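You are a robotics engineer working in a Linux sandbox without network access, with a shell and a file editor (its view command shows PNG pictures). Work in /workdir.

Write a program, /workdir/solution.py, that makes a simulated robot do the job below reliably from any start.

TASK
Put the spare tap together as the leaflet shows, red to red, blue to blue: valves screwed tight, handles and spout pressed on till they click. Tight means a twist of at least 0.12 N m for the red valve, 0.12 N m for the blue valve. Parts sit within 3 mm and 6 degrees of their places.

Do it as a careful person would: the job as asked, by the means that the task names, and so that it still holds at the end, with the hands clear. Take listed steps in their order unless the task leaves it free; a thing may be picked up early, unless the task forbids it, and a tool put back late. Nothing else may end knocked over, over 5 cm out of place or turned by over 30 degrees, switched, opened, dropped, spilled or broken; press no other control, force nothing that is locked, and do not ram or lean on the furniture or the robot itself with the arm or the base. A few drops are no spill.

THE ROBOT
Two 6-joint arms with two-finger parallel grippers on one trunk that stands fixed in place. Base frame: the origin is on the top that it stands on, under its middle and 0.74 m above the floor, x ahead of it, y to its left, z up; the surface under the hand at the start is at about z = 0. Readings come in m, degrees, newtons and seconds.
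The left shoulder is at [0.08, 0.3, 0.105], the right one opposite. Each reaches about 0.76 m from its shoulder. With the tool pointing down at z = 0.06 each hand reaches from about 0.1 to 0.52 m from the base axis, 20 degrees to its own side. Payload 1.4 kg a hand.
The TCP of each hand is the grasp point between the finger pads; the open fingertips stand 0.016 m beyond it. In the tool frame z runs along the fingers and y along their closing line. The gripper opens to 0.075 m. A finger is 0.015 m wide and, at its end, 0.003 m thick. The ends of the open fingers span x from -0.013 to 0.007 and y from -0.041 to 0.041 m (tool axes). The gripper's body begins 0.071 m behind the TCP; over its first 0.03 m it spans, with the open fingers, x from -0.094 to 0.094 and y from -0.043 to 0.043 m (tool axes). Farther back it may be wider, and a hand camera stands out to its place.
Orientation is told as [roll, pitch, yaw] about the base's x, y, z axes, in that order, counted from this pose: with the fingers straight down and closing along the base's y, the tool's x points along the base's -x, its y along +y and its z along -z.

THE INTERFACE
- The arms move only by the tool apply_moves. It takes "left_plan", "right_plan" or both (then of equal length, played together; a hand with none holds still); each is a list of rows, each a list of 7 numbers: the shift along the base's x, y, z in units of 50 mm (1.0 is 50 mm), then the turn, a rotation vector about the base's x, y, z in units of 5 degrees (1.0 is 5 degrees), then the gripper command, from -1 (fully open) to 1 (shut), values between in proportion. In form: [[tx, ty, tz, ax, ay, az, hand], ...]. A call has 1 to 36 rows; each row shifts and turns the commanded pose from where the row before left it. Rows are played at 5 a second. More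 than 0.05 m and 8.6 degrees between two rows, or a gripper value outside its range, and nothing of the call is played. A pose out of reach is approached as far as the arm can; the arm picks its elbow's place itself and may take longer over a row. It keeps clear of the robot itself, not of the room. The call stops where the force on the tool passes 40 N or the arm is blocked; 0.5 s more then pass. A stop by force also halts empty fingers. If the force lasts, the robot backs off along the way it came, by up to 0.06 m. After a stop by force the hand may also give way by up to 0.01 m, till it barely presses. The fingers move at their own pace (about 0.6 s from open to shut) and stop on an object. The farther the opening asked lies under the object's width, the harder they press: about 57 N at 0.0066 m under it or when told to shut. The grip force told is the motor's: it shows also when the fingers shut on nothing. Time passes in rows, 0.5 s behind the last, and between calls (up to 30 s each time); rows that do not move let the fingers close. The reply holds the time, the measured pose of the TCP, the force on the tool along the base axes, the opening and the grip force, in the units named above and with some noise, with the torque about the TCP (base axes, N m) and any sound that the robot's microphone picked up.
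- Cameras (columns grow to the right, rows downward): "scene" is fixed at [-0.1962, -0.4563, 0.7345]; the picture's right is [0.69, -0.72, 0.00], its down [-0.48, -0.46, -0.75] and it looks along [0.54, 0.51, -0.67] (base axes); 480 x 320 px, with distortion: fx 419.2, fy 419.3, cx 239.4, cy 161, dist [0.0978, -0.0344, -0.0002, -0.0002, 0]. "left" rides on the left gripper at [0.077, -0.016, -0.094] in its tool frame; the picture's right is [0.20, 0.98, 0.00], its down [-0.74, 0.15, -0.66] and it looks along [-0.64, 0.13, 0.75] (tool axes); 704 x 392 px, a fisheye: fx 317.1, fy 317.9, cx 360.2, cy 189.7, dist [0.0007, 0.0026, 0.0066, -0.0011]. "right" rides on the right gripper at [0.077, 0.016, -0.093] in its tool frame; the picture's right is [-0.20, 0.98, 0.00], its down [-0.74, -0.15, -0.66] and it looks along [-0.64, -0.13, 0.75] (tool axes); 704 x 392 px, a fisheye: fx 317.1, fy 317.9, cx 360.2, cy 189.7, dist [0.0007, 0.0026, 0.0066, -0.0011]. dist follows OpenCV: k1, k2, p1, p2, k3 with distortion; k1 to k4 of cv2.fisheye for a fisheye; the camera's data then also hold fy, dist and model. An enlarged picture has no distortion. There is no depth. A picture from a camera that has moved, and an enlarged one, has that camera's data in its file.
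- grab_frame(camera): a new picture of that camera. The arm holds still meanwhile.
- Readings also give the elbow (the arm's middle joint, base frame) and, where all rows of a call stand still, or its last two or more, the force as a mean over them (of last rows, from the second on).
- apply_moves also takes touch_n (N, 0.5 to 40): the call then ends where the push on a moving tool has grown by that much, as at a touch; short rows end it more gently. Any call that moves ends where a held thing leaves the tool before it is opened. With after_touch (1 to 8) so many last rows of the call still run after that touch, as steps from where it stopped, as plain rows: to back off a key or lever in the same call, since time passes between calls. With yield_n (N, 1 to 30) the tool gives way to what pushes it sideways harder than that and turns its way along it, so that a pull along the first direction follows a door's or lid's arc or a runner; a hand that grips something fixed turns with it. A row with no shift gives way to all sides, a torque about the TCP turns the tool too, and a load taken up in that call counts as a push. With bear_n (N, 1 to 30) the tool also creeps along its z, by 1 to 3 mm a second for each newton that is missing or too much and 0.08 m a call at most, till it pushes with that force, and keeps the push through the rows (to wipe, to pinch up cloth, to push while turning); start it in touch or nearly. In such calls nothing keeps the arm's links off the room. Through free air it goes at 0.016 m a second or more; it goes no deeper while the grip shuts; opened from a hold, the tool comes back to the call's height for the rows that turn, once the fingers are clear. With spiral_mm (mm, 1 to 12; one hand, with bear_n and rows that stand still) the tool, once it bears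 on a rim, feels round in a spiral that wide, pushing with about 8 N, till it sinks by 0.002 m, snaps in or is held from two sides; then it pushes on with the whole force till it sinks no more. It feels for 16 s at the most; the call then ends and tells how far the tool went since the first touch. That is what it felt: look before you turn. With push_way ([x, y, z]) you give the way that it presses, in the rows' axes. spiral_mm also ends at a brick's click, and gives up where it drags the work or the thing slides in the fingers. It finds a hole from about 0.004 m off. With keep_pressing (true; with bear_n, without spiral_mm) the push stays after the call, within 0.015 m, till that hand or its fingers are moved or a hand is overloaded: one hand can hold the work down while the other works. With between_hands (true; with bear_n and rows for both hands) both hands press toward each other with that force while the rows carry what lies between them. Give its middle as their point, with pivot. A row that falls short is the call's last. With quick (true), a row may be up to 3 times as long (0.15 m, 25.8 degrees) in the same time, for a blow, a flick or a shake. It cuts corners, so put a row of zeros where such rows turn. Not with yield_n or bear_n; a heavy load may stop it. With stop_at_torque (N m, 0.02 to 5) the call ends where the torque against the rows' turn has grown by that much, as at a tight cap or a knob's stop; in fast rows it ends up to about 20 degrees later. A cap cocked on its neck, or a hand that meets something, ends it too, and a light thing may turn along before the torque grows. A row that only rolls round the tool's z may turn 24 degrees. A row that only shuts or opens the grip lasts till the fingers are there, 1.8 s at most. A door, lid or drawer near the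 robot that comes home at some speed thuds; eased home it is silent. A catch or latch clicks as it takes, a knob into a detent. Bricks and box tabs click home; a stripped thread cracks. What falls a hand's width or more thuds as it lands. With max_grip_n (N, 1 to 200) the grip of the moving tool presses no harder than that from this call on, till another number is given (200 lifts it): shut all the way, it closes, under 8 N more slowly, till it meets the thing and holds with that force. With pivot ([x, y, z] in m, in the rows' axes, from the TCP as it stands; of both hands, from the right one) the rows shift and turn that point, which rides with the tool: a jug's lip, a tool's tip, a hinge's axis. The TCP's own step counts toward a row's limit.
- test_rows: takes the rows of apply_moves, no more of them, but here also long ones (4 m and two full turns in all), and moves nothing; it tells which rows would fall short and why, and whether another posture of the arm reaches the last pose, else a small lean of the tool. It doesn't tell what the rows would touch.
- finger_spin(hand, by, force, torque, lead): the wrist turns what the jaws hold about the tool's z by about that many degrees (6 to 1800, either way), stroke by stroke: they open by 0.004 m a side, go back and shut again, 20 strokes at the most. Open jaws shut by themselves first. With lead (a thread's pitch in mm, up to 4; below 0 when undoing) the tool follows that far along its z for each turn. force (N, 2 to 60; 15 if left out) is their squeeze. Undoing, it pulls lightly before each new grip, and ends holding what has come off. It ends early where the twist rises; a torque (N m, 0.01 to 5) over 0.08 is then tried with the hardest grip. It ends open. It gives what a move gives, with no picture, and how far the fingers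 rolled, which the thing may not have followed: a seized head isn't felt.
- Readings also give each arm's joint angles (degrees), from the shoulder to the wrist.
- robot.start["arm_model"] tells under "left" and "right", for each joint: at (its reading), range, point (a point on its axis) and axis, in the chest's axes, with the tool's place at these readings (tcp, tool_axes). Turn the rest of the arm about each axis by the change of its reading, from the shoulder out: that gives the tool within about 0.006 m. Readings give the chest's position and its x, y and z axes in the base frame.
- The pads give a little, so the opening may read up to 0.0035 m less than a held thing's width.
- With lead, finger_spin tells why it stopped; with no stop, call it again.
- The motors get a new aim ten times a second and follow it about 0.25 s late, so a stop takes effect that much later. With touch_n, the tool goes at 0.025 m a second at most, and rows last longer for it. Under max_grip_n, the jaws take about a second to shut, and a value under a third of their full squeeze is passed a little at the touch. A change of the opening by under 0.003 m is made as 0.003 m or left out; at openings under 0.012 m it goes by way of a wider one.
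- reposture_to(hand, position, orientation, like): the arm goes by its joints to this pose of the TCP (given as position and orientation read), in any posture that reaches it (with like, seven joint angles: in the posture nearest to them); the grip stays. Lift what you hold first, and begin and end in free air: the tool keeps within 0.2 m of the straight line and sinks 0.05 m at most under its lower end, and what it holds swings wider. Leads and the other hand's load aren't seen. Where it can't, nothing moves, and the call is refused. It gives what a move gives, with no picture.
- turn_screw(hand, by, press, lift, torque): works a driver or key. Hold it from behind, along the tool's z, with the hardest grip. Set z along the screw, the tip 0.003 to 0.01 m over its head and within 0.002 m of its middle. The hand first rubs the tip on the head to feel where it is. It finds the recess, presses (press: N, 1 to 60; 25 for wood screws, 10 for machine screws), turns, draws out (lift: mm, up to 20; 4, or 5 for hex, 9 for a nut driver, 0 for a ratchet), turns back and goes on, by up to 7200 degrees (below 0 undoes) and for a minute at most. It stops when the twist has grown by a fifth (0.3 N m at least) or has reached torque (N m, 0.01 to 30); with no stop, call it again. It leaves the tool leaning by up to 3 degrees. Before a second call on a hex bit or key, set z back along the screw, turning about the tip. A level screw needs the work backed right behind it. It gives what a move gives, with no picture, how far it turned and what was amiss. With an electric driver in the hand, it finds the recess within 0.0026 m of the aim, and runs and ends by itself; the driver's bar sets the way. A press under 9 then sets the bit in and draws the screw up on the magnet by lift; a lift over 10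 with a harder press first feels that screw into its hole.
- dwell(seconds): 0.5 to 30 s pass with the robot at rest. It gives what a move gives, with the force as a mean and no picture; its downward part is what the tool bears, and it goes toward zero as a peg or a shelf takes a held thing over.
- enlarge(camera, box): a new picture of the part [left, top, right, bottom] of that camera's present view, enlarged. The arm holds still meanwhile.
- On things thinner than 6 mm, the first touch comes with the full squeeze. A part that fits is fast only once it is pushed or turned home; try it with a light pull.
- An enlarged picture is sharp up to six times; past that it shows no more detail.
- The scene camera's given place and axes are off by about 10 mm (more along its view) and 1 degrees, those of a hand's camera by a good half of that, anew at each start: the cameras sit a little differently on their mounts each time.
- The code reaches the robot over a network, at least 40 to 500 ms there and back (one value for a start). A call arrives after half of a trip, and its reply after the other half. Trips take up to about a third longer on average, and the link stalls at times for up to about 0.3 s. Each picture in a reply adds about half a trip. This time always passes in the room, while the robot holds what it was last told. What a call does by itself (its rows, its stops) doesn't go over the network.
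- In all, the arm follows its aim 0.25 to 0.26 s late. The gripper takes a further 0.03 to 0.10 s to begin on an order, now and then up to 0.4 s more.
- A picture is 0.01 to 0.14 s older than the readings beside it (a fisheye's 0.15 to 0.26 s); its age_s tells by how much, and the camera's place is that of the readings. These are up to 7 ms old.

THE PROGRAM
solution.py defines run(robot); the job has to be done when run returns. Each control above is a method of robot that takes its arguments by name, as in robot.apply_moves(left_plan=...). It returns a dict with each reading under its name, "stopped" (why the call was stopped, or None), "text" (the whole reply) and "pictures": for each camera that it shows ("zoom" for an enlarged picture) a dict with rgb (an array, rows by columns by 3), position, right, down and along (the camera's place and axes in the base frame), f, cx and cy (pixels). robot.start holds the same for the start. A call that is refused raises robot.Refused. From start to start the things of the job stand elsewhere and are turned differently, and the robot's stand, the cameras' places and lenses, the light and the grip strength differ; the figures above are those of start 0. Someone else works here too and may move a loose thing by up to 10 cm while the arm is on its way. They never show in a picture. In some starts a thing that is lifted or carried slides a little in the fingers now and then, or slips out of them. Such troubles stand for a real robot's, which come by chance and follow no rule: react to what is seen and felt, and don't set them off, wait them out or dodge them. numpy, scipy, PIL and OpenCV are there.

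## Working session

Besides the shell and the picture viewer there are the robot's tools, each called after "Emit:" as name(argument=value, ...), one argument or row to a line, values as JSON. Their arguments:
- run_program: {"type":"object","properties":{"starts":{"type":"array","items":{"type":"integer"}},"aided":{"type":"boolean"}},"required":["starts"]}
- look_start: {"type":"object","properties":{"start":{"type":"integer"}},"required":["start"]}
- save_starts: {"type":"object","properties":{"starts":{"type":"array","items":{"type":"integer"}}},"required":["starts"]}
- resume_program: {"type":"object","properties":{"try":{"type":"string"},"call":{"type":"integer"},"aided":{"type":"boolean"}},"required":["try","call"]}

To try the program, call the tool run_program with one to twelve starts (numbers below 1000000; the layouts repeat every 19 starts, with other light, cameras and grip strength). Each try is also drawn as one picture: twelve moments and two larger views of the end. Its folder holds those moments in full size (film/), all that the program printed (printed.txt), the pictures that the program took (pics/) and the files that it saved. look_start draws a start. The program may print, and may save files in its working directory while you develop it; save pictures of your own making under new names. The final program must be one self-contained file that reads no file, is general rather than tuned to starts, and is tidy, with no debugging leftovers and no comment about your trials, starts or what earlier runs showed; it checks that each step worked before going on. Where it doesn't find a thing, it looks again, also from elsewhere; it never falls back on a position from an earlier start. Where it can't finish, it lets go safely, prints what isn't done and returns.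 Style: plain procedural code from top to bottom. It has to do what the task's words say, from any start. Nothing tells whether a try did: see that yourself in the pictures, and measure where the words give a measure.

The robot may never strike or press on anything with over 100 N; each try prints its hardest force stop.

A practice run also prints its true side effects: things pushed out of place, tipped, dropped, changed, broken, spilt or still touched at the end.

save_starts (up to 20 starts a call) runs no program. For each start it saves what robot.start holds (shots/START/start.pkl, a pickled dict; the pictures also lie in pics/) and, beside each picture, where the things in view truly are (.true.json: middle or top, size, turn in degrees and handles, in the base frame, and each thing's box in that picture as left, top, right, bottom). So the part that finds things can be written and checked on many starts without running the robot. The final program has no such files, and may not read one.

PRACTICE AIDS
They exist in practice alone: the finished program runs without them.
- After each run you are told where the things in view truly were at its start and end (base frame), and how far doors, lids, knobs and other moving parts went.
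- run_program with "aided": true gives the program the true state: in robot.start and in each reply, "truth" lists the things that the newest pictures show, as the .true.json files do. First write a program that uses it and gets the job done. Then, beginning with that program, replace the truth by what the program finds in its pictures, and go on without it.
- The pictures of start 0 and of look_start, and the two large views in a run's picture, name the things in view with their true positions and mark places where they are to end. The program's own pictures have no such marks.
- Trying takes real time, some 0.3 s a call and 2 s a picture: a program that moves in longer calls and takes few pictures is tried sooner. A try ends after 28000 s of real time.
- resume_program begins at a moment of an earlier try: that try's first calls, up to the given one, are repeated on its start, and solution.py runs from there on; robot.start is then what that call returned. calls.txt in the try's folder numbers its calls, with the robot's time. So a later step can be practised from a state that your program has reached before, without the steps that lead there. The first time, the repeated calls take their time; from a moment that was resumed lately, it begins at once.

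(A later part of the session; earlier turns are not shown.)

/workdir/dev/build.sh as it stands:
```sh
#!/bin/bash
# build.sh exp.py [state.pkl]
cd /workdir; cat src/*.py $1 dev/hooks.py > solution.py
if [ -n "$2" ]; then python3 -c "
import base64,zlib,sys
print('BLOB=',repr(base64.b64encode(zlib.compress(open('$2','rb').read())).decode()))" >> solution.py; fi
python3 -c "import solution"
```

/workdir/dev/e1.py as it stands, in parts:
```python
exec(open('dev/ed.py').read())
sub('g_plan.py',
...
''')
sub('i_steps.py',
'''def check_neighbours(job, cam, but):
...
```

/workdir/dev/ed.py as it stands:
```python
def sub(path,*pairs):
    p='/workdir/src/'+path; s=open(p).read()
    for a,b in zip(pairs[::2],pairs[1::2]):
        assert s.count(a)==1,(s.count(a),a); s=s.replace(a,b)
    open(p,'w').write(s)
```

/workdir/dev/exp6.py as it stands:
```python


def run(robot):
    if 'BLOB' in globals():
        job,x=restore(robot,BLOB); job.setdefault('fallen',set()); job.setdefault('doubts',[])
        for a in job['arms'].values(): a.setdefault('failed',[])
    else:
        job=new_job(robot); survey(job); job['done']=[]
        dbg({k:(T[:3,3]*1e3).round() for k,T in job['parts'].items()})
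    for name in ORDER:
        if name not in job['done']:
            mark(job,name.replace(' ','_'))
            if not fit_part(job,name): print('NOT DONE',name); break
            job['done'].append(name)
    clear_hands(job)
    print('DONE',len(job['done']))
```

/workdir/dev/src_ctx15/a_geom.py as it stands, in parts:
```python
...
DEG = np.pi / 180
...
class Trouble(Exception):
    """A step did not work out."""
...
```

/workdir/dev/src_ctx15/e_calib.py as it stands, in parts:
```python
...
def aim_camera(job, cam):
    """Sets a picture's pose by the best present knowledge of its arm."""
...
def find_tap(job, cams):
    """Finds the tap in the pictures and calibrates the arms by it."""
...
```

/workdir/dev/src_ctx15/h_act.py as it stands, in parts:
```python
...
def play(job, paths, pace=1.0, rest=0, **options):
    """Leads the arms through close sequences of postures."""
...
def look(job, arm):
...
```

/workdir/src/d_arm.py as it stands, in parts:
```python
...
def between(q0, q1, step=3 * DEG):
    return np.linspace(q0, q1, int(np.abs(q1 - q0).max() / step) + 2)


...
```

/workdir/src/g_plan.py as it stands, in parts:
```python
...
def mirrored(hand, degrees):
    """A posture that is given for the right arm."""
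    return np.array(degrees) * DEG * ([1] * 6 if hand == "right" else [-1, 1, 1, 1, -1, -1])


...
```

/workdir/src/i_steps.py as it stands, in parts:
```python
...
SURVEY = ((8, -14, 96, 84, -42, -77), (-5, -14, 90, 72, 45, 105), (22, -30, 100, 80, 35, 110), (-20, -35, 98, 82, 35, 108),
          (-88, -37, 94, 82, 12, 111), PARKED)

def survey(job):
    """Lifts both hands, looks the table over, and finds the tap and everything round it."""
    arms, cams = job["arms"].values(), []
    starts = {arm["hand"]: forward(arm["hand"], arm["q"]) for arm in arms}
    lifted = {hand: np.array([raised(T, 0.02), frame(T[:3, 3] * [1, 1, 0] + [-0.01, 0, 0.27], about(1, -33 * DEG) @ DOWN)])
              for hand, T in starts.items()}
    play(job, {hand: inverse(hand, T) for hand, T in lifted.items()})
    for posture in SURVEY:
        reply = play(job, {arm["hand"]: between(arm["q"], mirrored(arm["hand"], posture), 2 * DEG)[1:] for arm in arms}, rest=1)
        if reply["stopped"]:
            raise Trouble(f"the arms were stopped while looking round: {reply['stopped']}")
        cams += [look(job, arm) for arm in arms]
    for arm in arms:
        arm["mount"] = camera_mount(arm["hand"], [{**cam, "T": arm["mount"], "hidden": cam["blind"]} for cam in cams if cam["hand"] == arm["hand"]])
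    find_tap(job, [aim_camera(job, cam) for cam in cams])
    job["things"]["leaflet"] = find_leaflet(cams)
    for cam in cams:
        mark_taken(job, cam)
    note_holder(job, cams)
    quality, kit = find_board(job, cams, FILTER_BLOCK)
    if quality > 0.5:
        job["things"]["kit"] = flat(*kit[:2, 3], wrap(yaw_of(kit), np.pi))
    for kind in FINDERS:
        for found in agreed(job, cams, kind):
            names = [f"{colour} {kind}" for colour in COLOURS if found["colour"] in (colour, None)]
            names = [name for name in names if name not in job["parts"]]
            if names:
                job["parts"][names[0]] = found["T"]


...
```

```bash
cd /workdir; cat src/e_calib.py; sed -n 1,267p src/f_find.py
```

```text
# ---------------------------------------------------------------- where the hands truly are

# An arm's errors: joint zeros (6), sag per N m (4), play in the joints (1), seat of the hand (6).
USUAL_ERRORS = np.r_[[0] * 6, 0.11, 0.22, 0.3, 0.0, 0.1, [0] * 6] * DEG
ERROR_SPREAD = np.r_[np.array([1, 1, 1.5, 2, 1.5, 1.5, 0.04, 0.12, 0.3, 0.5, 0.12]) * DEG, [1.2 * MM] * 3, [0.4 * DEG] * 3]
SIGHTING_NOISE = np.diag(np.r_[[0.8 * MM] * 3, [0.15 * DEG] * 3] ** 2)


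def weight_torques(hand, q):
    """Roughly what the arm's own weight puts on its shoulder, elbow, wrist pitch and wrist sway."""
    shoulder, elbow, wrist, T = chain(hand, q)
    sway = T[..., :3, 3] - T[..., :3, :3] @ WRIST_TO_TCP
    grip = T[..., :3, 3] + T[..., :3, :3] @ [-0.03, 0, -0.11]
    masses = [((shoulder + elbow) / 2, 1.2), ((elbow + wrist) / 2, 1.0), ((wrist + sway) / 2, 0.45), (grip, 1.0)]
    plane = about(2, q[..., 0]) @ about(1, q[..., 1:4].sum(-1) - np.pi)
    joints = [(shoulder, plane[..., 1]), (elbow, plane[..., 1]), (wrist, plane[..., 1]), (sway, plane[..., 0])]
    return np.stack([sum((np.cross(at - point, -9.8 * mass * UP) * axis).sum(-1) for at, mass in masses[k:])
                     for k, (point, axis) in enumerate(joints)], -1)


def deflection(hand, errors, q, slack):
    sag = np.zeros(q.shape)
    sag[..., 1:5] = errors[6:10] * weight_torques(hand, q)
    return errors[:6] + sag - errors[10] * slack


def true_tool(hand, errors, q, slack):
    return forward(hand, q + deflection(hand, errors, q, slack)) @ twist(errors[11:])


def motor_posture(arm, T):
    """What the motors have to read for the hand to be truly at T, play left aside."""
    q = inverse(arm["hand"], T @ inv(twist(arm["errors"][11:])))
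    guess = q - deflection(arm["hand"], arm["errors"], q, 0)
    return q - deflection(arm["hand"], arm["errors"], guess, 0)


def camera_mount(hand, cams):
    """The camera's true seat on the hand, from the open fingers in pictures whose poses are in the tool frame."""
    model = finger_edges(hand, OPEN)
    X, D = edges_in(cams[0], model, np.eye(4), 7)
    n = with_normals(cams[0], np.eye(4), X, D)[1]
    steps = np.arange(-24, 24.1, 1.2) * MM
    shifts = np.stack(np.meshgrid(steps, steps, steps), -1).reshape(-1, 3)
    shifts = shifts[norm(shifts, axis=1) < 0.03]
    uv = project(cams[0], X + shifts[:, None])
    score = np.mean([edge_scores(cam, uv, n, 1.5).mean(1) for cam in cams], 0) - 100 * (shifts ** 2).sum(1)
    T = frame(shifts[score.argmax()])
    T = fit(cams, model, T, [0.01] * 3 + [0.4 * DEG] * 3, (3, 2, 1.5, 1.1), prior=np.eye(4))[0]
    return inv(T) @ cams[0]["T"]


def note_sighting(job, cam, T, H):
    arm = job["arms"][cam["hand"]]
    weight = np.linalg.cholesky(inv(inv(0.3 * H + np.eye(6)) + SIGHTING_NOISE)).T
    arm["sightings"].append((cam["q"], cam["slack"], inv(T) @ cam["tool"], weight))


def calibrate(job):
    """Finds the tap's place and both arms' errors that explain all sightings of the tap."""
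    arms, n = list(job["arms"].values()), len(USUAL_ERRORS)
    seen = [[np.array(column) for column in zip(*arm["sightings"])] for arm in arms]

    def misfits(x):
        out = [x[3:]]
        for arm, sightings, scaled in zip(arms, seen, x[3:].reshape(2, n)):
            if sightings:
                q, slack, tool_from_tap, weight = sightings
                tool = true_tool(arm["hand"], USUAL_ERRORS + scaled * ERROR_SPREAD, q, slack)
                misfit = weight @ untwist(tool_from_tap @ inv(tool) @ flat(*x[:3]))[..., None]
                out.append((misfit / (1 + (misfit ** 2).sum(1, keepdims=True) / 20) ** 0.4).ravel())
        return np.concatenate(out)

    x = np.r_[job["tap"][:2, 3], yaw_of(job["tap"]), np.ravel([(a["errors"] - USUAL_ERRORS) / ERROR_SPREAD for a in arms])]
    x = least_squares(misfits, x, x_scale=np.r_[0.01, 0.01, 0.02, np.ones(2 * n)], max_nfev=25, ftol=1e-4).x
    change, job["tap"] = flat(*x[:3]) @ inv(job["tap"]), flat(*x[:3])
    for poses in (job["parts"], job["things"]):
        poses.update({name: change @ T for name, T in poses.items()})
    for arm, scaled in zip(arms, x[3:].reshape(2, n)):
        arm["errors"] = USUAL_ERRORS + scaled * ERROR_SPREAD


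def aim_camera(job, cam):
    """Sets a picture's pose by the best present knowledge of its arm."""
    arm = job["arms"][cam["hand"]]
    cam["tool"] = true_tool(cam["hand"], arm["errors"], cam["q"], cam["slack"])
    cam["T"] = cam["tool"] @ arm["mount"]
    cam["hidden"] = cam["blind"] | hand_mask(cam, cam["tool"], cam["gap"])
    return cam


def stands_level(T, within=0.04):
    return abs(T[2, 3]) < within and angle_between(T[:3, 2], UP) < within * 4


def in_view(cam, model, T):
    """The share of a shape's edges that lie in the picture."""
    X = outline(model, apply(inv(T), cam["T"][:3, 3]), 0.004)[0]
    return shows(cam, project(cam, apply(T, X))).mean()


def red_to_the_left(cam, T):
    """The tap's pose, turned so that the post with the red band is on its y axis."""
    band = 0.0202 * about(2, np.arange(0, 360, 10) * DEG)[..., 0] + [0, 0, 0.065]
    redness = [sample(tint(cam, "red") - tint(cam, "blue"), project(cam, apply(T, band + [0, y, 0]))).sum() for y in (0.078, -0.078)]
    return T if redness[0] >= redness[1] else T @ flat(0, 0, np.pi)


def find_tap(job, cams):
    """Finds the tap in the pictures and calibrates the arms by it."""
    tried = []
    for cam in cams:
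        for T in boards(cam, TAP_BOARD[:2], TAP_BOARD[2], 3):
            if in_view(cam, TAP, T) > 0.6:
                T, quality, _ = fit_anyhow(cam, TAP, T)
                if stands_level(T):
                    tried.append((quality, red_to_the_left(cam, T)))
    if not tried or max(quality for quality, _ in tried) < 0.5:
        raise Trouble("the tap isn't in sight")
    quality, T = max(tried, key=lambda found: found[0])
    job["tap"] = flat(*T[:2, 3], yaw_of(T))
    for reach, share in ((50, 0.9), (24, 0.8)):
        for arm in job["arms"].values():
            arm["sightings"] = []
        for cam in cams:
            if in_view(cam, TAP, job["tap"]) > 0.4:
                T, found, H = fit_anyhow(cam, TAP, job["tap"], reach)
                if found > share * min(quality, 0.65):
                    note_sighting(job, cam, T, H)
        calibrate(job)
        for cam in cams:
            aim_camera(job, cam)


# ---------------------------------------------------------------- finding the loose things

def tint(cam, colour):
    """How much each pixel looks like brass, red or blue, from 0 to 1."""
    if colour not in cam:
        red, yellow = cam["red"], cam["yellow"]
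        value = {"brass": (yellow - 0.5) / 0.25, "red": (red - 0.3 - 0.5 * np.maximum(yellow, 0)) / 0.25,
                 "blue": (-yellow - 0.4 * red - 0.12) / 0.25}[colour]
        cam[colour] = np.clip(value, 0, 1) * ~cam["blind"]
    return cam[colour]


def blobs(cam, mask, z, smallest, largest):
    """Middles at height z of the patches in a mask whose area (square mm) is within the limits."""
    _, _, stats, middles = cv2.connectedComponentsWithStats((mask & ~cam["hidden"]).astype(np.uint8))
    X = on_level(cam, middles[1:], z)
    area = stats[1:, cv2.CC_STAT_AREA] * (norm(X - cam["T"][:3, 3], axis=1) / cam["f"][0] / MM) ** 2
    return [p for p in X[(area > smallest) & (area < largest)] if on_free_table(cam, p)]


def on_free_table(cam, p):
    u, v = np.clip(project(cam, p).round().astype(int), 0, np.array(cam["hidden"].shape[::-1]) - 1)
    return (GRID[0] < p[:2]).all() and (p[:2] < GRID[1]).all() and unit(p - cam["T"][:3, 3])[2] < -0.35 \
        and not cam["taken"][v, u]


def mark_taken(job, cam):
    """Notes the pixels in which no loose part is to be expected: the leaflet and the robot's feet."""
    cam["taken"] = np.zeros(cam["hidden"].shape, bool)
    if "leaflet" in job["things"]:
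        cam["taken"] |= model_mask(cam, LEAFLET, job["things"]["leaflet"], 0)
    cam["taken"] |= model_mask(cam, [lathe((0, 0, 0), [(55, 0), (55, 70)]), lathe((0, 0, 0), [(25, 0), (25, 400)])], np.eye(4))
    for hand in HANDS:
        cam["taken"] |= model_mask(cam, [box((0, 0, 0), (33, 102, 3)), lathe((0, 0, 0), [(36, 0), (36, 120)])], frame(arm_base(hand)))


def on_its_side(x, y, yaw, lean=6 * DEG):
    """A valve that lies with its middle at x, y and its stem toward yaw."""
    return flat(x, y, yaw, 0.012) @ frame(R=about(1, 90 * DEG + lean)) @ frame([0, 0, -0.031])


def on_table(T, z=0.0):
    return flat(*T[:2, 3], yaw_of(T), z)


def valves_in(cam):
    body = [(0, y, z) for y in (-6, 0, 6) for z in (9, 16, 23, 30)] + [(0, 0, z) for z in range(41, 61, 3)]
    beside = [(0, y, z) for y in (-9, 9) for z in (46, 52, 58)] + [(0, y, z) for y in (-17, 17) for z in (8, 28)]
    points = np.array(body + beside + [(0, 0, -6), (0, 0, 68)]) * MM
    weights = np.r_[np.ones(len(body)), -np.ones(len(beside) + 2)] / len(body)
    marks = np.array([(x, y, z) for x in (-6, 0) for y in (-6, 0, 6) for z in (1, 3, 36)]) * MM
    shifts, yaws = np.arange(-14, 15, 2) * MM, np.arange(0, 360, 10) * DEG
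    brass = cv2.morphologyEx((tint(cam, "brass") > 0.5).astype(np.uint8), cv2.MORPH_CLOSE, np.ones((3, 3))) > 0
    found = []
    for p in blobs(cam, brass, 0.012, 150, 1500):
        T = on_its_side(*np.meshgrid(p[0] + shifts, p[1] + shifts, yaws)).reshape(-1, 4, 4)
        score = sample(tint(cam, "brass"), project(cam, apply(T, points))) @ weights
        at_marks = project(cam, apply(T, marks))
        marked = {colour: sample(tint(cam, colour), at_marks).mean(1) for colour in COLOURS}
        k = (score + 0.5 * np.maximum(*marked.values())).argmax()
        colour = max(COLOURS, key=lambda c: marked[c][k])
        if score[k] > 0.45:
            found.append({"T": T[k], "colour": colour, "score": score[k] * min(1.0, 0.2 + 4 * marked[colour][k])})
    return found


def handles_in(cam):
    found = []
    for colour in COLOURS:
        for p in blobs(cam, tint(cam, colour) > 0.5, 0.026, 90, 480):
            around = project(cam, p + 0.016 * about(2, np.arange(0, 360, 15) * DEG)[..., 0])
            if sample(tint(cam, "brass") + tint(cam, colour), around).mean() < 0.06:
                score, T = max((slide(cam, HANDLE, flat(*p[:2], yaw), 2) for yaw in np.arange(0, 90, 9) * DEG),
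                               key=lambda pair: pair[0])
                found.append({"T": on_table(T), "colour": colour, "score": 0.4 + score})
    return found


def shrouds_in(cam):
    """Looks for the dark hole in a shroud's top, with bare grey table round about."""
    circle = about(2, np.arange(0, 360, 22.5) * DEG)[..., 0]
    width = int(0.016 * cam["f"][0] / max(cam["T"][2, 3] - 0.027, 0.05)) | 1
    light = cv2.GaussianBlur(cam["light"], (0, 0), width / 14)
    hollow = cv2.morphologyEx(light, cv2.MORPH_BLACKHAT, cv2.getStructuringElement(cv2.MORPH_ELLIPSE, (width, width)))
    v, u = np.nonzero((hollow > 0.25) & (light == cv2.erode(light, np.ones((5, 5)))) & ~cam["hidden"])
    steps = np.arange(-3, 4) * MM
    nearby = np.stack(np.meshgrid(steps, steps, 0), -1).reshape(-1, 1, 3)
    found = []
    for p in on_level(cam, np.c_[u, v], 0.027):
        if not on_free_table(cam, p):
            continue
        hole, top = (sample(cam["light"], project(cam, p + nearby + r * circle)) for r in (0.003, 0.008))
        contrast = np.percentile(top, 30, axis=1) - hole.mean(1)
        p = p + nearby[contrast.argmax(), 0]
        around = project(cam, np.vstack([p + r * circle for r in (0.011, 0.03, 0.04)]))
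        light, red, yellow = (sample(cam[name], around) for name in ("light", "red", "yellow"))
        grey = (np.abs(red) < 0.12) & (np.abs(yellow) < 0.15)
        bare = shows({"hidden": cam["hidden"] | cam["taken"]}, around[16:])
        bare |= bare.sum() < 12
        even = np.abs(light[16:] - np.median(light[16:][bare])) < 0.25
        if contrast.max() > 0.2 and grey[:16].mean() > 0.7 and (grey[16:] & even)[bare].mean() > 0.55:
            score, T = slide(cam, SHROUD, flat(*p[:2]), 2)
            found.append({"T": flat(*p[:2]), "colour": None, "score": min(contrast.max(), 0.6) + score})
    return [one for one in found if one is max((other for other in found if apart(one["T"], other["T"]) < 0.02),
                                               key=lambda other: other["score"])]


FINDERS = {"valve": valves_in, "handle": handles_in, "shroud": shrouds_in}
MIDDLES = {"valve": frame([0, 0, 0.031]), "handle": frame([0, 0, 0.014]), "shroud": frame([0, 0, 0.014]),
           "spout": frame([0.04, 0, 0.07])}
COLOURS = ("red", "blue")


def agreed(job, cams, kind):
    """The things of one kind on which the pictures agree, the surest first; what lies in line with another kind counts less."""
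    others, seen = [solid for name, T in job["parts"].items() if kind_of(name) != kind for solid in part_blocks(kind_of(name), T)], []
    for cam in cams:
        for one in FINDERS[kind](cam):
            at = one["T"] @ MIDDLES[kind]
            if room_to(fixtures(job), at[None, :3, 3], 0.0) > 0:
                doubtful = kind == "shroud" and room_to(others, np.linspace(at[:3, 3], cam["T"][:3, 3], 100), 0.0) < 0.008
                seen.append({**one, "at": at, "score": one["score"] * (0.5 if doubtful else 1)})
    found = []
    while seen:
        best = max(seen, key=lambda one: one["score"])
        same = [one for one in seen if apart(one["at"], best["at"]) < 0.025]
        seen = [one for one in seen if apart(one["at"], best["at"]) >= 0.025]
        views = sum(shows(cam, project(cam, best["at"][:3, 3] + 0.02 * np.r_[np.eye(3), -np.eye(3)])).all()
                    and on_free_table(cam, best["at"][:3, 3]) for cam in cams)
        votes = sum(one["score"] for one in same if one["colour"] == best["colour"])
        middle = np.average([one["at"][:3, 3] for one in same], 0, [one["score"] ** 2 for one in same])
        found.append({**best, "T": shifted(best["T"], middle - best["at"][:3, 3]),
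                      "score": votes / (max(views, len(same)) + 1) ** 0.7})
    return sorted(found, key=lambda one: -one["score"])


def find_board(job, cams, model):
    """How surely there is a wooden block other than the tap's board that lies flat, and its pose."""
    half, tried = model[0]["half"], [(0.0, np.eye(4))]
    for cam in cams:
        for T in boards(cam, half[:2], 2 * half[2], 3):
            if room_to(fixtures(job), raised(T, 0.01)[None, :3, 3], 0.0) > 0.02 and on_free_table(cam, T[:3, 3]):
                for turn in (0, np.pi)[:len(model)]:
                    fitted, quality, _ = fit([cam], model, T @ flat(0, 0, turn), ON_TABLE, (7, 5, 3, 1.5))
                    tried.append((quality * in_view(cam, model, fitted) ** 0.5, on_table(fitted)))
    scores = [sum(q ** 4 for q, B in tried if apart(A, B) < 0.015) * quality for quality, A in tried]
    return tried[np.argmax(scores)]


def breed(poses, points, play, fitness):
    """Varies the fittest of many poses less and less, keeping the lowest of their points on the table or, by play, just off it."""
    for spread in (1, 0.5, 0.35, 0.25, 0.17, 0.12, 0.08):
        chance = CHANCE.normal(size=(2, len(poses), 3)) * spread
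        poses = frame(poses[:, :3, 3] + 0.035 * chance[0], rot(22 * DEG * chance[1]) @ poses[:, :3, :3])
        low = apply(poses, points)[..., 2].min(1)
        poses[:, 2, 3] += np.clip(low, play[0], play[1] if spread < 1 else play[0]) - low
        poses = np.resize(poses[np.argsort(-fitness(poses))[:int(300 * spread)]], poses.shape)
    return poses[:4]


HOLDER_CORNERS = HOLDER[0]["half"] * list(product((-1, 1), repeat=3))


def toppled_guesses(job, cams):
    """Poses of a holder that stands on an end or a side, or leans, whose outline covers the wood that nothing else accounts for."""
    half, cells = HOLDER[0]["half"], [(np.arange(n) + 0.5) * 2 / n - 1 for n in (10, 4, 2)]
    axes, skin = zip(*((k, p) for k in range(3) for p in product(*cells[:k], (-1, 1), *cells[k + 1:])))
    skin, normals = half * skin, np.diag((10, 4, 2) / half)[list(axes)]
    known = placed(TAP[:1], job["tap"]) + (placed(FILTER_BLOCK, job["things"]["kit"]) if "kit" in job["things"] else [])
    maps = []
    for cam in cams:
        wood = is_wood(cam) - 1.0 * ((cam["yellow"] < 0.1) | (cam["red"] < 0.04))
        wood = cv2.GaussianBlur(wood * ~(cam["hidden"] | cam["taken"] | model_mask(cam, known, np.eye(4), 12)), (0, 0), 3)
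        maps += [(cam, wood)] * int((wood > 0.8).sum() > 600)

    def fitness(poses):
        covered = 0
        for cam, wood in maps:
            sight, uv = (inv(poses) @ cam["T"][:, 3])[:, None, :3] - skin, project(cam, apply(poses, skin))
            covered += (np.abs((sight * normals).sum(-1)) / norm(sight, axis=-1) ** 3 * sample(wood, uv) * shows(cam, uv)).sum(1)
        return covered * (1 - np.abs(poses[:, 2, :3]).min(1))

    for (cam, wood), axis in product(maps, (0, 1)):
        places = on_level(cam, CHANCE.choice(np.argwhere(wood.T > 0.8), 3000), 0.1)
        poses = frame(places, about(2, CHANCE.random(3000) * np.pi) @ about(axis, 90 * DEG))
        yield breed(poses, HOLDER_CORNERS, (0, 0), fitness)[0] @ inv(HOLDER[0]["T"])


def find_toppled_holder(cams, guesses):
    """How surely there is a holder near one of these poses that rests on an edge, and its pose."""
    tried = []
    for guess, cam in product(guesses, cams):
        if in_view(cam, HOLDER[:1], guess) > 0.3:
            T, quality, _ = fit_anyhow(cam, HOLDER[:1], guess, 16)
            low = apply(T @ HOLDER[0]["T"], HOLDER_CORNERS)[:, 2].min()
            tried.append((quality * in_view(cam, HOLDER[:1], T) ** 0.5 - 5 * abs(low) - np.abs(T[2, :3]).min(), raised(T, -low)))
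    return max(tried, key=lambda pair: pair[0], default=(0.0, None))


def find_holder(job, cams, before):
    """The pose of the holder, flat or toppled, whichever agrees better with the pictures, or None."""
    flat_quality, lying = find_board(job, cams, HOLDER)
    guesses = [] if before is None or stands(before) else [before]
    quality, toppled = find_toppled_holder(cams, guesses + (list(toppled_guesses(job, cams)) if len(cams) > 1 and flat_quality < 0.65 else []))
    dbg("holder flat/toppled", round(flat_quality, 2), round(quality, 2))
    if flat_quality > max(0.58, quality - 0.02):
        return lying
    return toppled if quality > 0.4 else None


ON_TABLE = [0.02, 0.02, 0.003, 0.7 * DEG, 0.7 * DEG, 8 * DEG]


def find_leaflet(cams):
    """The pose of the leaflet's easel: paper that is lighter and warmer than what lies round it."""
    rim = [(0, y, 0, 1) for y in np.linspace(-0.19, 0.19, 10)]
    rim += [(s, side * 0.209, -side, 0) for side in (-1, 1) for s in np.linspace(0.02, 0.2, 6)]
    slope = np.array([0.5, 0, 0.866])
    edge, inward = (np.array([s * slope + [0, y, 0] for s, y in pairs])
                    for pairs in ([r[:2] for r in rim], [(r[3], r[2]) for r in rim]))
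    T = flat(*np.meshgrid(np.arange(0.36, 0.58, 0.008), np.arange(-0.45, 0.5, 0.008), np.arange(-9, 10, 3) * DEG)).reshape(-1, 4, 4)
    score = 0
    for cam in cams:
        paper = cv2.dilate(cam["light"] + 2 * np.minimum(cam["yellow"], 0.12), np.ones((3, 3)))
        a, b = (project(cam, apply(T, edge + s * inward)) for s in (0.008, -0.012))
        score += (np.clip(sample(paper, a) - sample(paper, b), -0.3, 0.3) * (shows(cam, a) & shows(cam, b))).sum(1)
    return on_table(fit(cams, LEAFLET, T[score.argmax()], ON_TABLE, (7, 5, 3))[0])


SPOUT_HOLE = frame([-0.07, 0, 0.027])


def flipped(holder):
    """The four poses of the holder that fill the same room."""
    return holder @ HOLDER[0]["T"] @ frame(R=[np.eye(3), *(about(axis, np.pi) for axis in range(3))]) @ inv(HOLDER[0]["T"])


def find_spout(cams, holder):
    """The spout that sticks in the hole at one end of its holder; where that has toppled, the outlet hangs down to the table."""
    poses = (flipped(holder)[:, None] @ SPOUT_HOLE @ turns(10)).reshape(-1, 4, 4)
    outlets = apply(poses, SPOUT_LINE[-1:])[:, 0, 2]
    poses = poses[(outlets > 0) & (outlets < outlets[outlets > 0].min() + 0.035)]
    cams = [{**cam, "screen": placed(HOLDER[:1], holder) * (not stands(holder))} for cam in cams if in_view(cam, HOLDER, holder) > 0.4]
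    return spout_among(cams, poses, 6 if stands(holder) else 12)


def spout_among(cams, poses, reach):
    """The spout's best fit near any of these poses, and its quality."""
    scores = [sum(slide(cam, SPOUT, T, reach)[0] ** 2 for cam in cams) for T in poses]
    fits = [fit(cams, SPOUT, T, [0.005, 0.005, 0.002, 2 * DEG, 2 * DEG, 8 * DEG], (5, 3.5, 2.5)) for T in poses[np.argsort(scores)[-10:]]]
    return max(fits, key=lambda found: found[1])[:2]


def fixtures(job):
    """Obstacles for the tap, the holder and the other job's kit."""
    things, blocks = job["things"], [block(job["tap"], TAP_BOARD)]
    if "holder" in things:
        blocks.append(block(things["holder"] @ HOLDER[0]["T"], HOLDER[0]["half"], 0.0, 0.008 * (not stands(things["holder"]))))
    if "kit" in things:
        blocks += [block(things["kit"] @ flat(*at), half) for at, half in KIT]
    return blocks


KIT = [((0, 0), (0.075, 0.035, 0.027)), ((-0.04, 0), (0.012, 0.012, 0.063)), ((-0.13, 0), (0.016, 0.016, 0.023)),
       ((0.027, -0.032, 60 * DEG), (0.046, 0.013, 0.17)), ((0.05, 0.375), (0.21, 0.3, 0.105)), ((0.25, 0.26), (0.12, 0.3, 0.27))]
```

```bash
cd /workdir && python3 - <<'E'
exec(open('dev/ed.py').read())
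sub('i_steps.py','''def survey(job):
    """Lifts both hands, looks the table over, and finds the tap and everything round it."""
    arms, cams = job["arms"].values(), []
''','''def sweep(job, outward):
    """Pictures of both hands' cameras from the survey's postures, the arms turned outward by some degrees."""
    arms, cams = job["arms"].values(), []
    for heading, *others in SURVEY:
        posture = (heading - outward, *others)
        reply = play(job, {arm["hand"]: between(arm["q"], mirrored(arm["hand"], posture), 2 * DEG)[1:] for arm in arms}, rest=1)
        if reply["stopped"]:
            raise Trouble(f"the arms were stopped while looking round: {reply['stopped']}")
        cams += [look(job, arm) for arm in arms]
    return cams


def survey(job):
    """Lifts both hands, looks the table over, and finds the tap and everything round it."""
    arms = job["arms"].values()
''','''    for posture in SURVEY:
        reply = play(job, {arm["hand"]: between(arm["q"], mirrored(arm["hand"], posture), 2 * DEG)[1:] for arm in arms}, rest=1)
        if reply["stopped"]:
            raise Trouble(f"the arms were stopped while looking round: {reply['stopped']}")
        cams += [look(job, arm) for arm in arms]
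    for arm in arms:
''','''    cams = sweep(job, 0)
    for arm in arms:
''','''    find_tap(job, [aim_camera(job, cam) for cam in cams])
''','''    try:
        find_tap(job, [aim_camera(job, cam) for cam in cams])
    except Trouble:
        cams = sweep(job, 14)
        find_tap(job, cams)
''')
E
grep -n "class Trouble" -B3 -A14 src/a_geom.py; sed -n 1,30p src/a_geom.py; cat dev/hooks.py | head -60
```

```text
15-norm = np.linalg.norm
16-
17-
18:class Trouble(Exception):
19-    """A step did not work out."""
20-
21-
22-class Unsure(Trouble):
23-    """The pictures don't show well enough where a held part is."""
24-
25-
26-class Lost(Trouble):
27-    """A part was searched for everywhere in vain."""
28-
29-
30-# ---------------------------------------------------------------- frames
31-
32-def unit(v):
import re
from itertools import product

import cv2
import numpy as np
from scipy.optimize import least_squares
from scipy.spatial.transform import Rotation

MM = 1e-3
DEG = np.pi / 180
UP = np.array([0.0, 0.0, 1.0])
HANDS = ("left", "right")
SIDE = {"left": 1.0, "right": -1.0}
inv = np.linalg.inv
norm = np.linalg.norm


class Trouble(Exception):
    """A step did not work out."""


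class Unsure(Trouble):
    """The pictures don't show well enough where a held part is."""


class Lost(Trouble):
    """A part was searched for everywhere in vain."""


# ---------------------------------------------------------------- frames
# ---- development hooks
import pickle,time,os
np.set_printoptions(precision=2,suppress=True,linewidth=200)
SC=np.array([1e3]*3+[1/DEG]*3); DEV={'n':0,'k':0,'cams':[],'t':0,'states':{}}
_call=call
def call(job,control,**a):
    DEV['job']=job
    r=_call(job,control,**a); DEV['n']+=1; DEV['t']=r.get('time',DEV['t']); DEV['last']=r
    if r.get('truth'): DEV['truth']=r['truth']
    if control not in('grab_frame','enlarge'):
        txt=' '.join(l for l in r['text'].split('\n') if 'stops so far' not in l and not l.startswith(('left_','right_','chest','time','left joints allow','right joints allow'))).replace('; the commanded pose is now the measured one','')
        if txt.strip() or 'bear_n' in a:
            h=a.get('hand') or ('left' if 'left_plan' in a else 'right')
            dbg('   #%d %s %s F %s gap %s | %s'%(DEV['n'],h,{k:v for k,v in a.items() if not k.endswith('_plan') and k!='push_way'},r.get(h+'_wrist_force'),r.get(h+'_finger_gap'),txt[:400]))
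    return r
LOG=open('log.txt','w') if __name__!='solution' else None
_print=print
def dbg(*a):
    _print(*a,file=LOG,flush=True) if LOG else _print(*a)
def print(*a):
    _print('#%d'%DEV['n'],*a); LOG and dbg('!!',*a)
np.set_printoptions(legacy='1.25')
def model_name(m):
    return next((n for n in('TAP','VALVE','SHROUD','HANDLE','SPOUT','HOLDER') if globals()[n] is m),'other').lower()
def show(cam,model,T,quality,T0,axes):
    im=cam['rgb'][:,:,::-1].copy(); n=model_name(model)
    im=np.clip(im*(110/max(np.median(im),40))**.6,0,255).astype(np.uint8)
    X,D=edges_in(cam,model,T,4)
    for u in project(cam,apply(T,X)): cv2.circle(im,(int(round(u[0])),int(round(u[1]))),0,(0,255,0),-1)
    DEV['k']+=1; cv2.imwrite('d%03d_%03d_%s.jpg'%(DEV['k'],DEV['n'],n),im,[cv2.IMWRITE_JPEG_QUALITY,93])
    dbg('   d%03d fit %s q=%.2f n=%d moved'%(DEV['k'],n,quality if np.ndim(quality)==0 else -1,len(X)),(untwist(inv(axes)@T@inv(T0)@axes)*SC).round(1))
    DEV['cams'].append(dict(name=n,k=DEV['k'],T=T,T0=T0,axes=axes,q=quality,cam={k:cam[k] for k in('rgb','f','c','fisheye','dist','hand','q','slack','gap','T','tool','cast','screen') if k in cam}))
def mark(job,tag,**extra):
    """saves the state so that resume_program can go on from here"""
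    dbg('== mark',tag,'call',DEV['n'],'t',DEV['t'])
    pickle.dump(({k:v for k,v in job.items() if k!='robot'},extra,DEV['n']),open('state_%s.pkl'%tag,'wb'))
def restore(robot,blob):
    import base64,zlib
    job,extra,n=pickle.loads(zlib.decompress(base64.b64decode(blob))); job['robot']=robot; DEV['n']=n; note_readings(job,robot.start); DEV['job']=job
    return job,extra
def dev_save():
    job=DEV['job']; pickle.dump(({k:v for k,v in job.items() if k!='robot'},DEV['cams'][-150:]),open('dev.pkl','wb'))
_run=run
def run(robot):
    try: _run(robot)
    finally: dev_save()
def truly(name):
    return next(((np.round(np.array(t['centre'])*1e3).tolist(),t['yaw'],t['tilt']) for t in DEV.get('truth',[]) if t['name']==name),None)
```

```bash
cd /workdir && dev/build.sh dev/exp6.py
```

```text
(no output)
```

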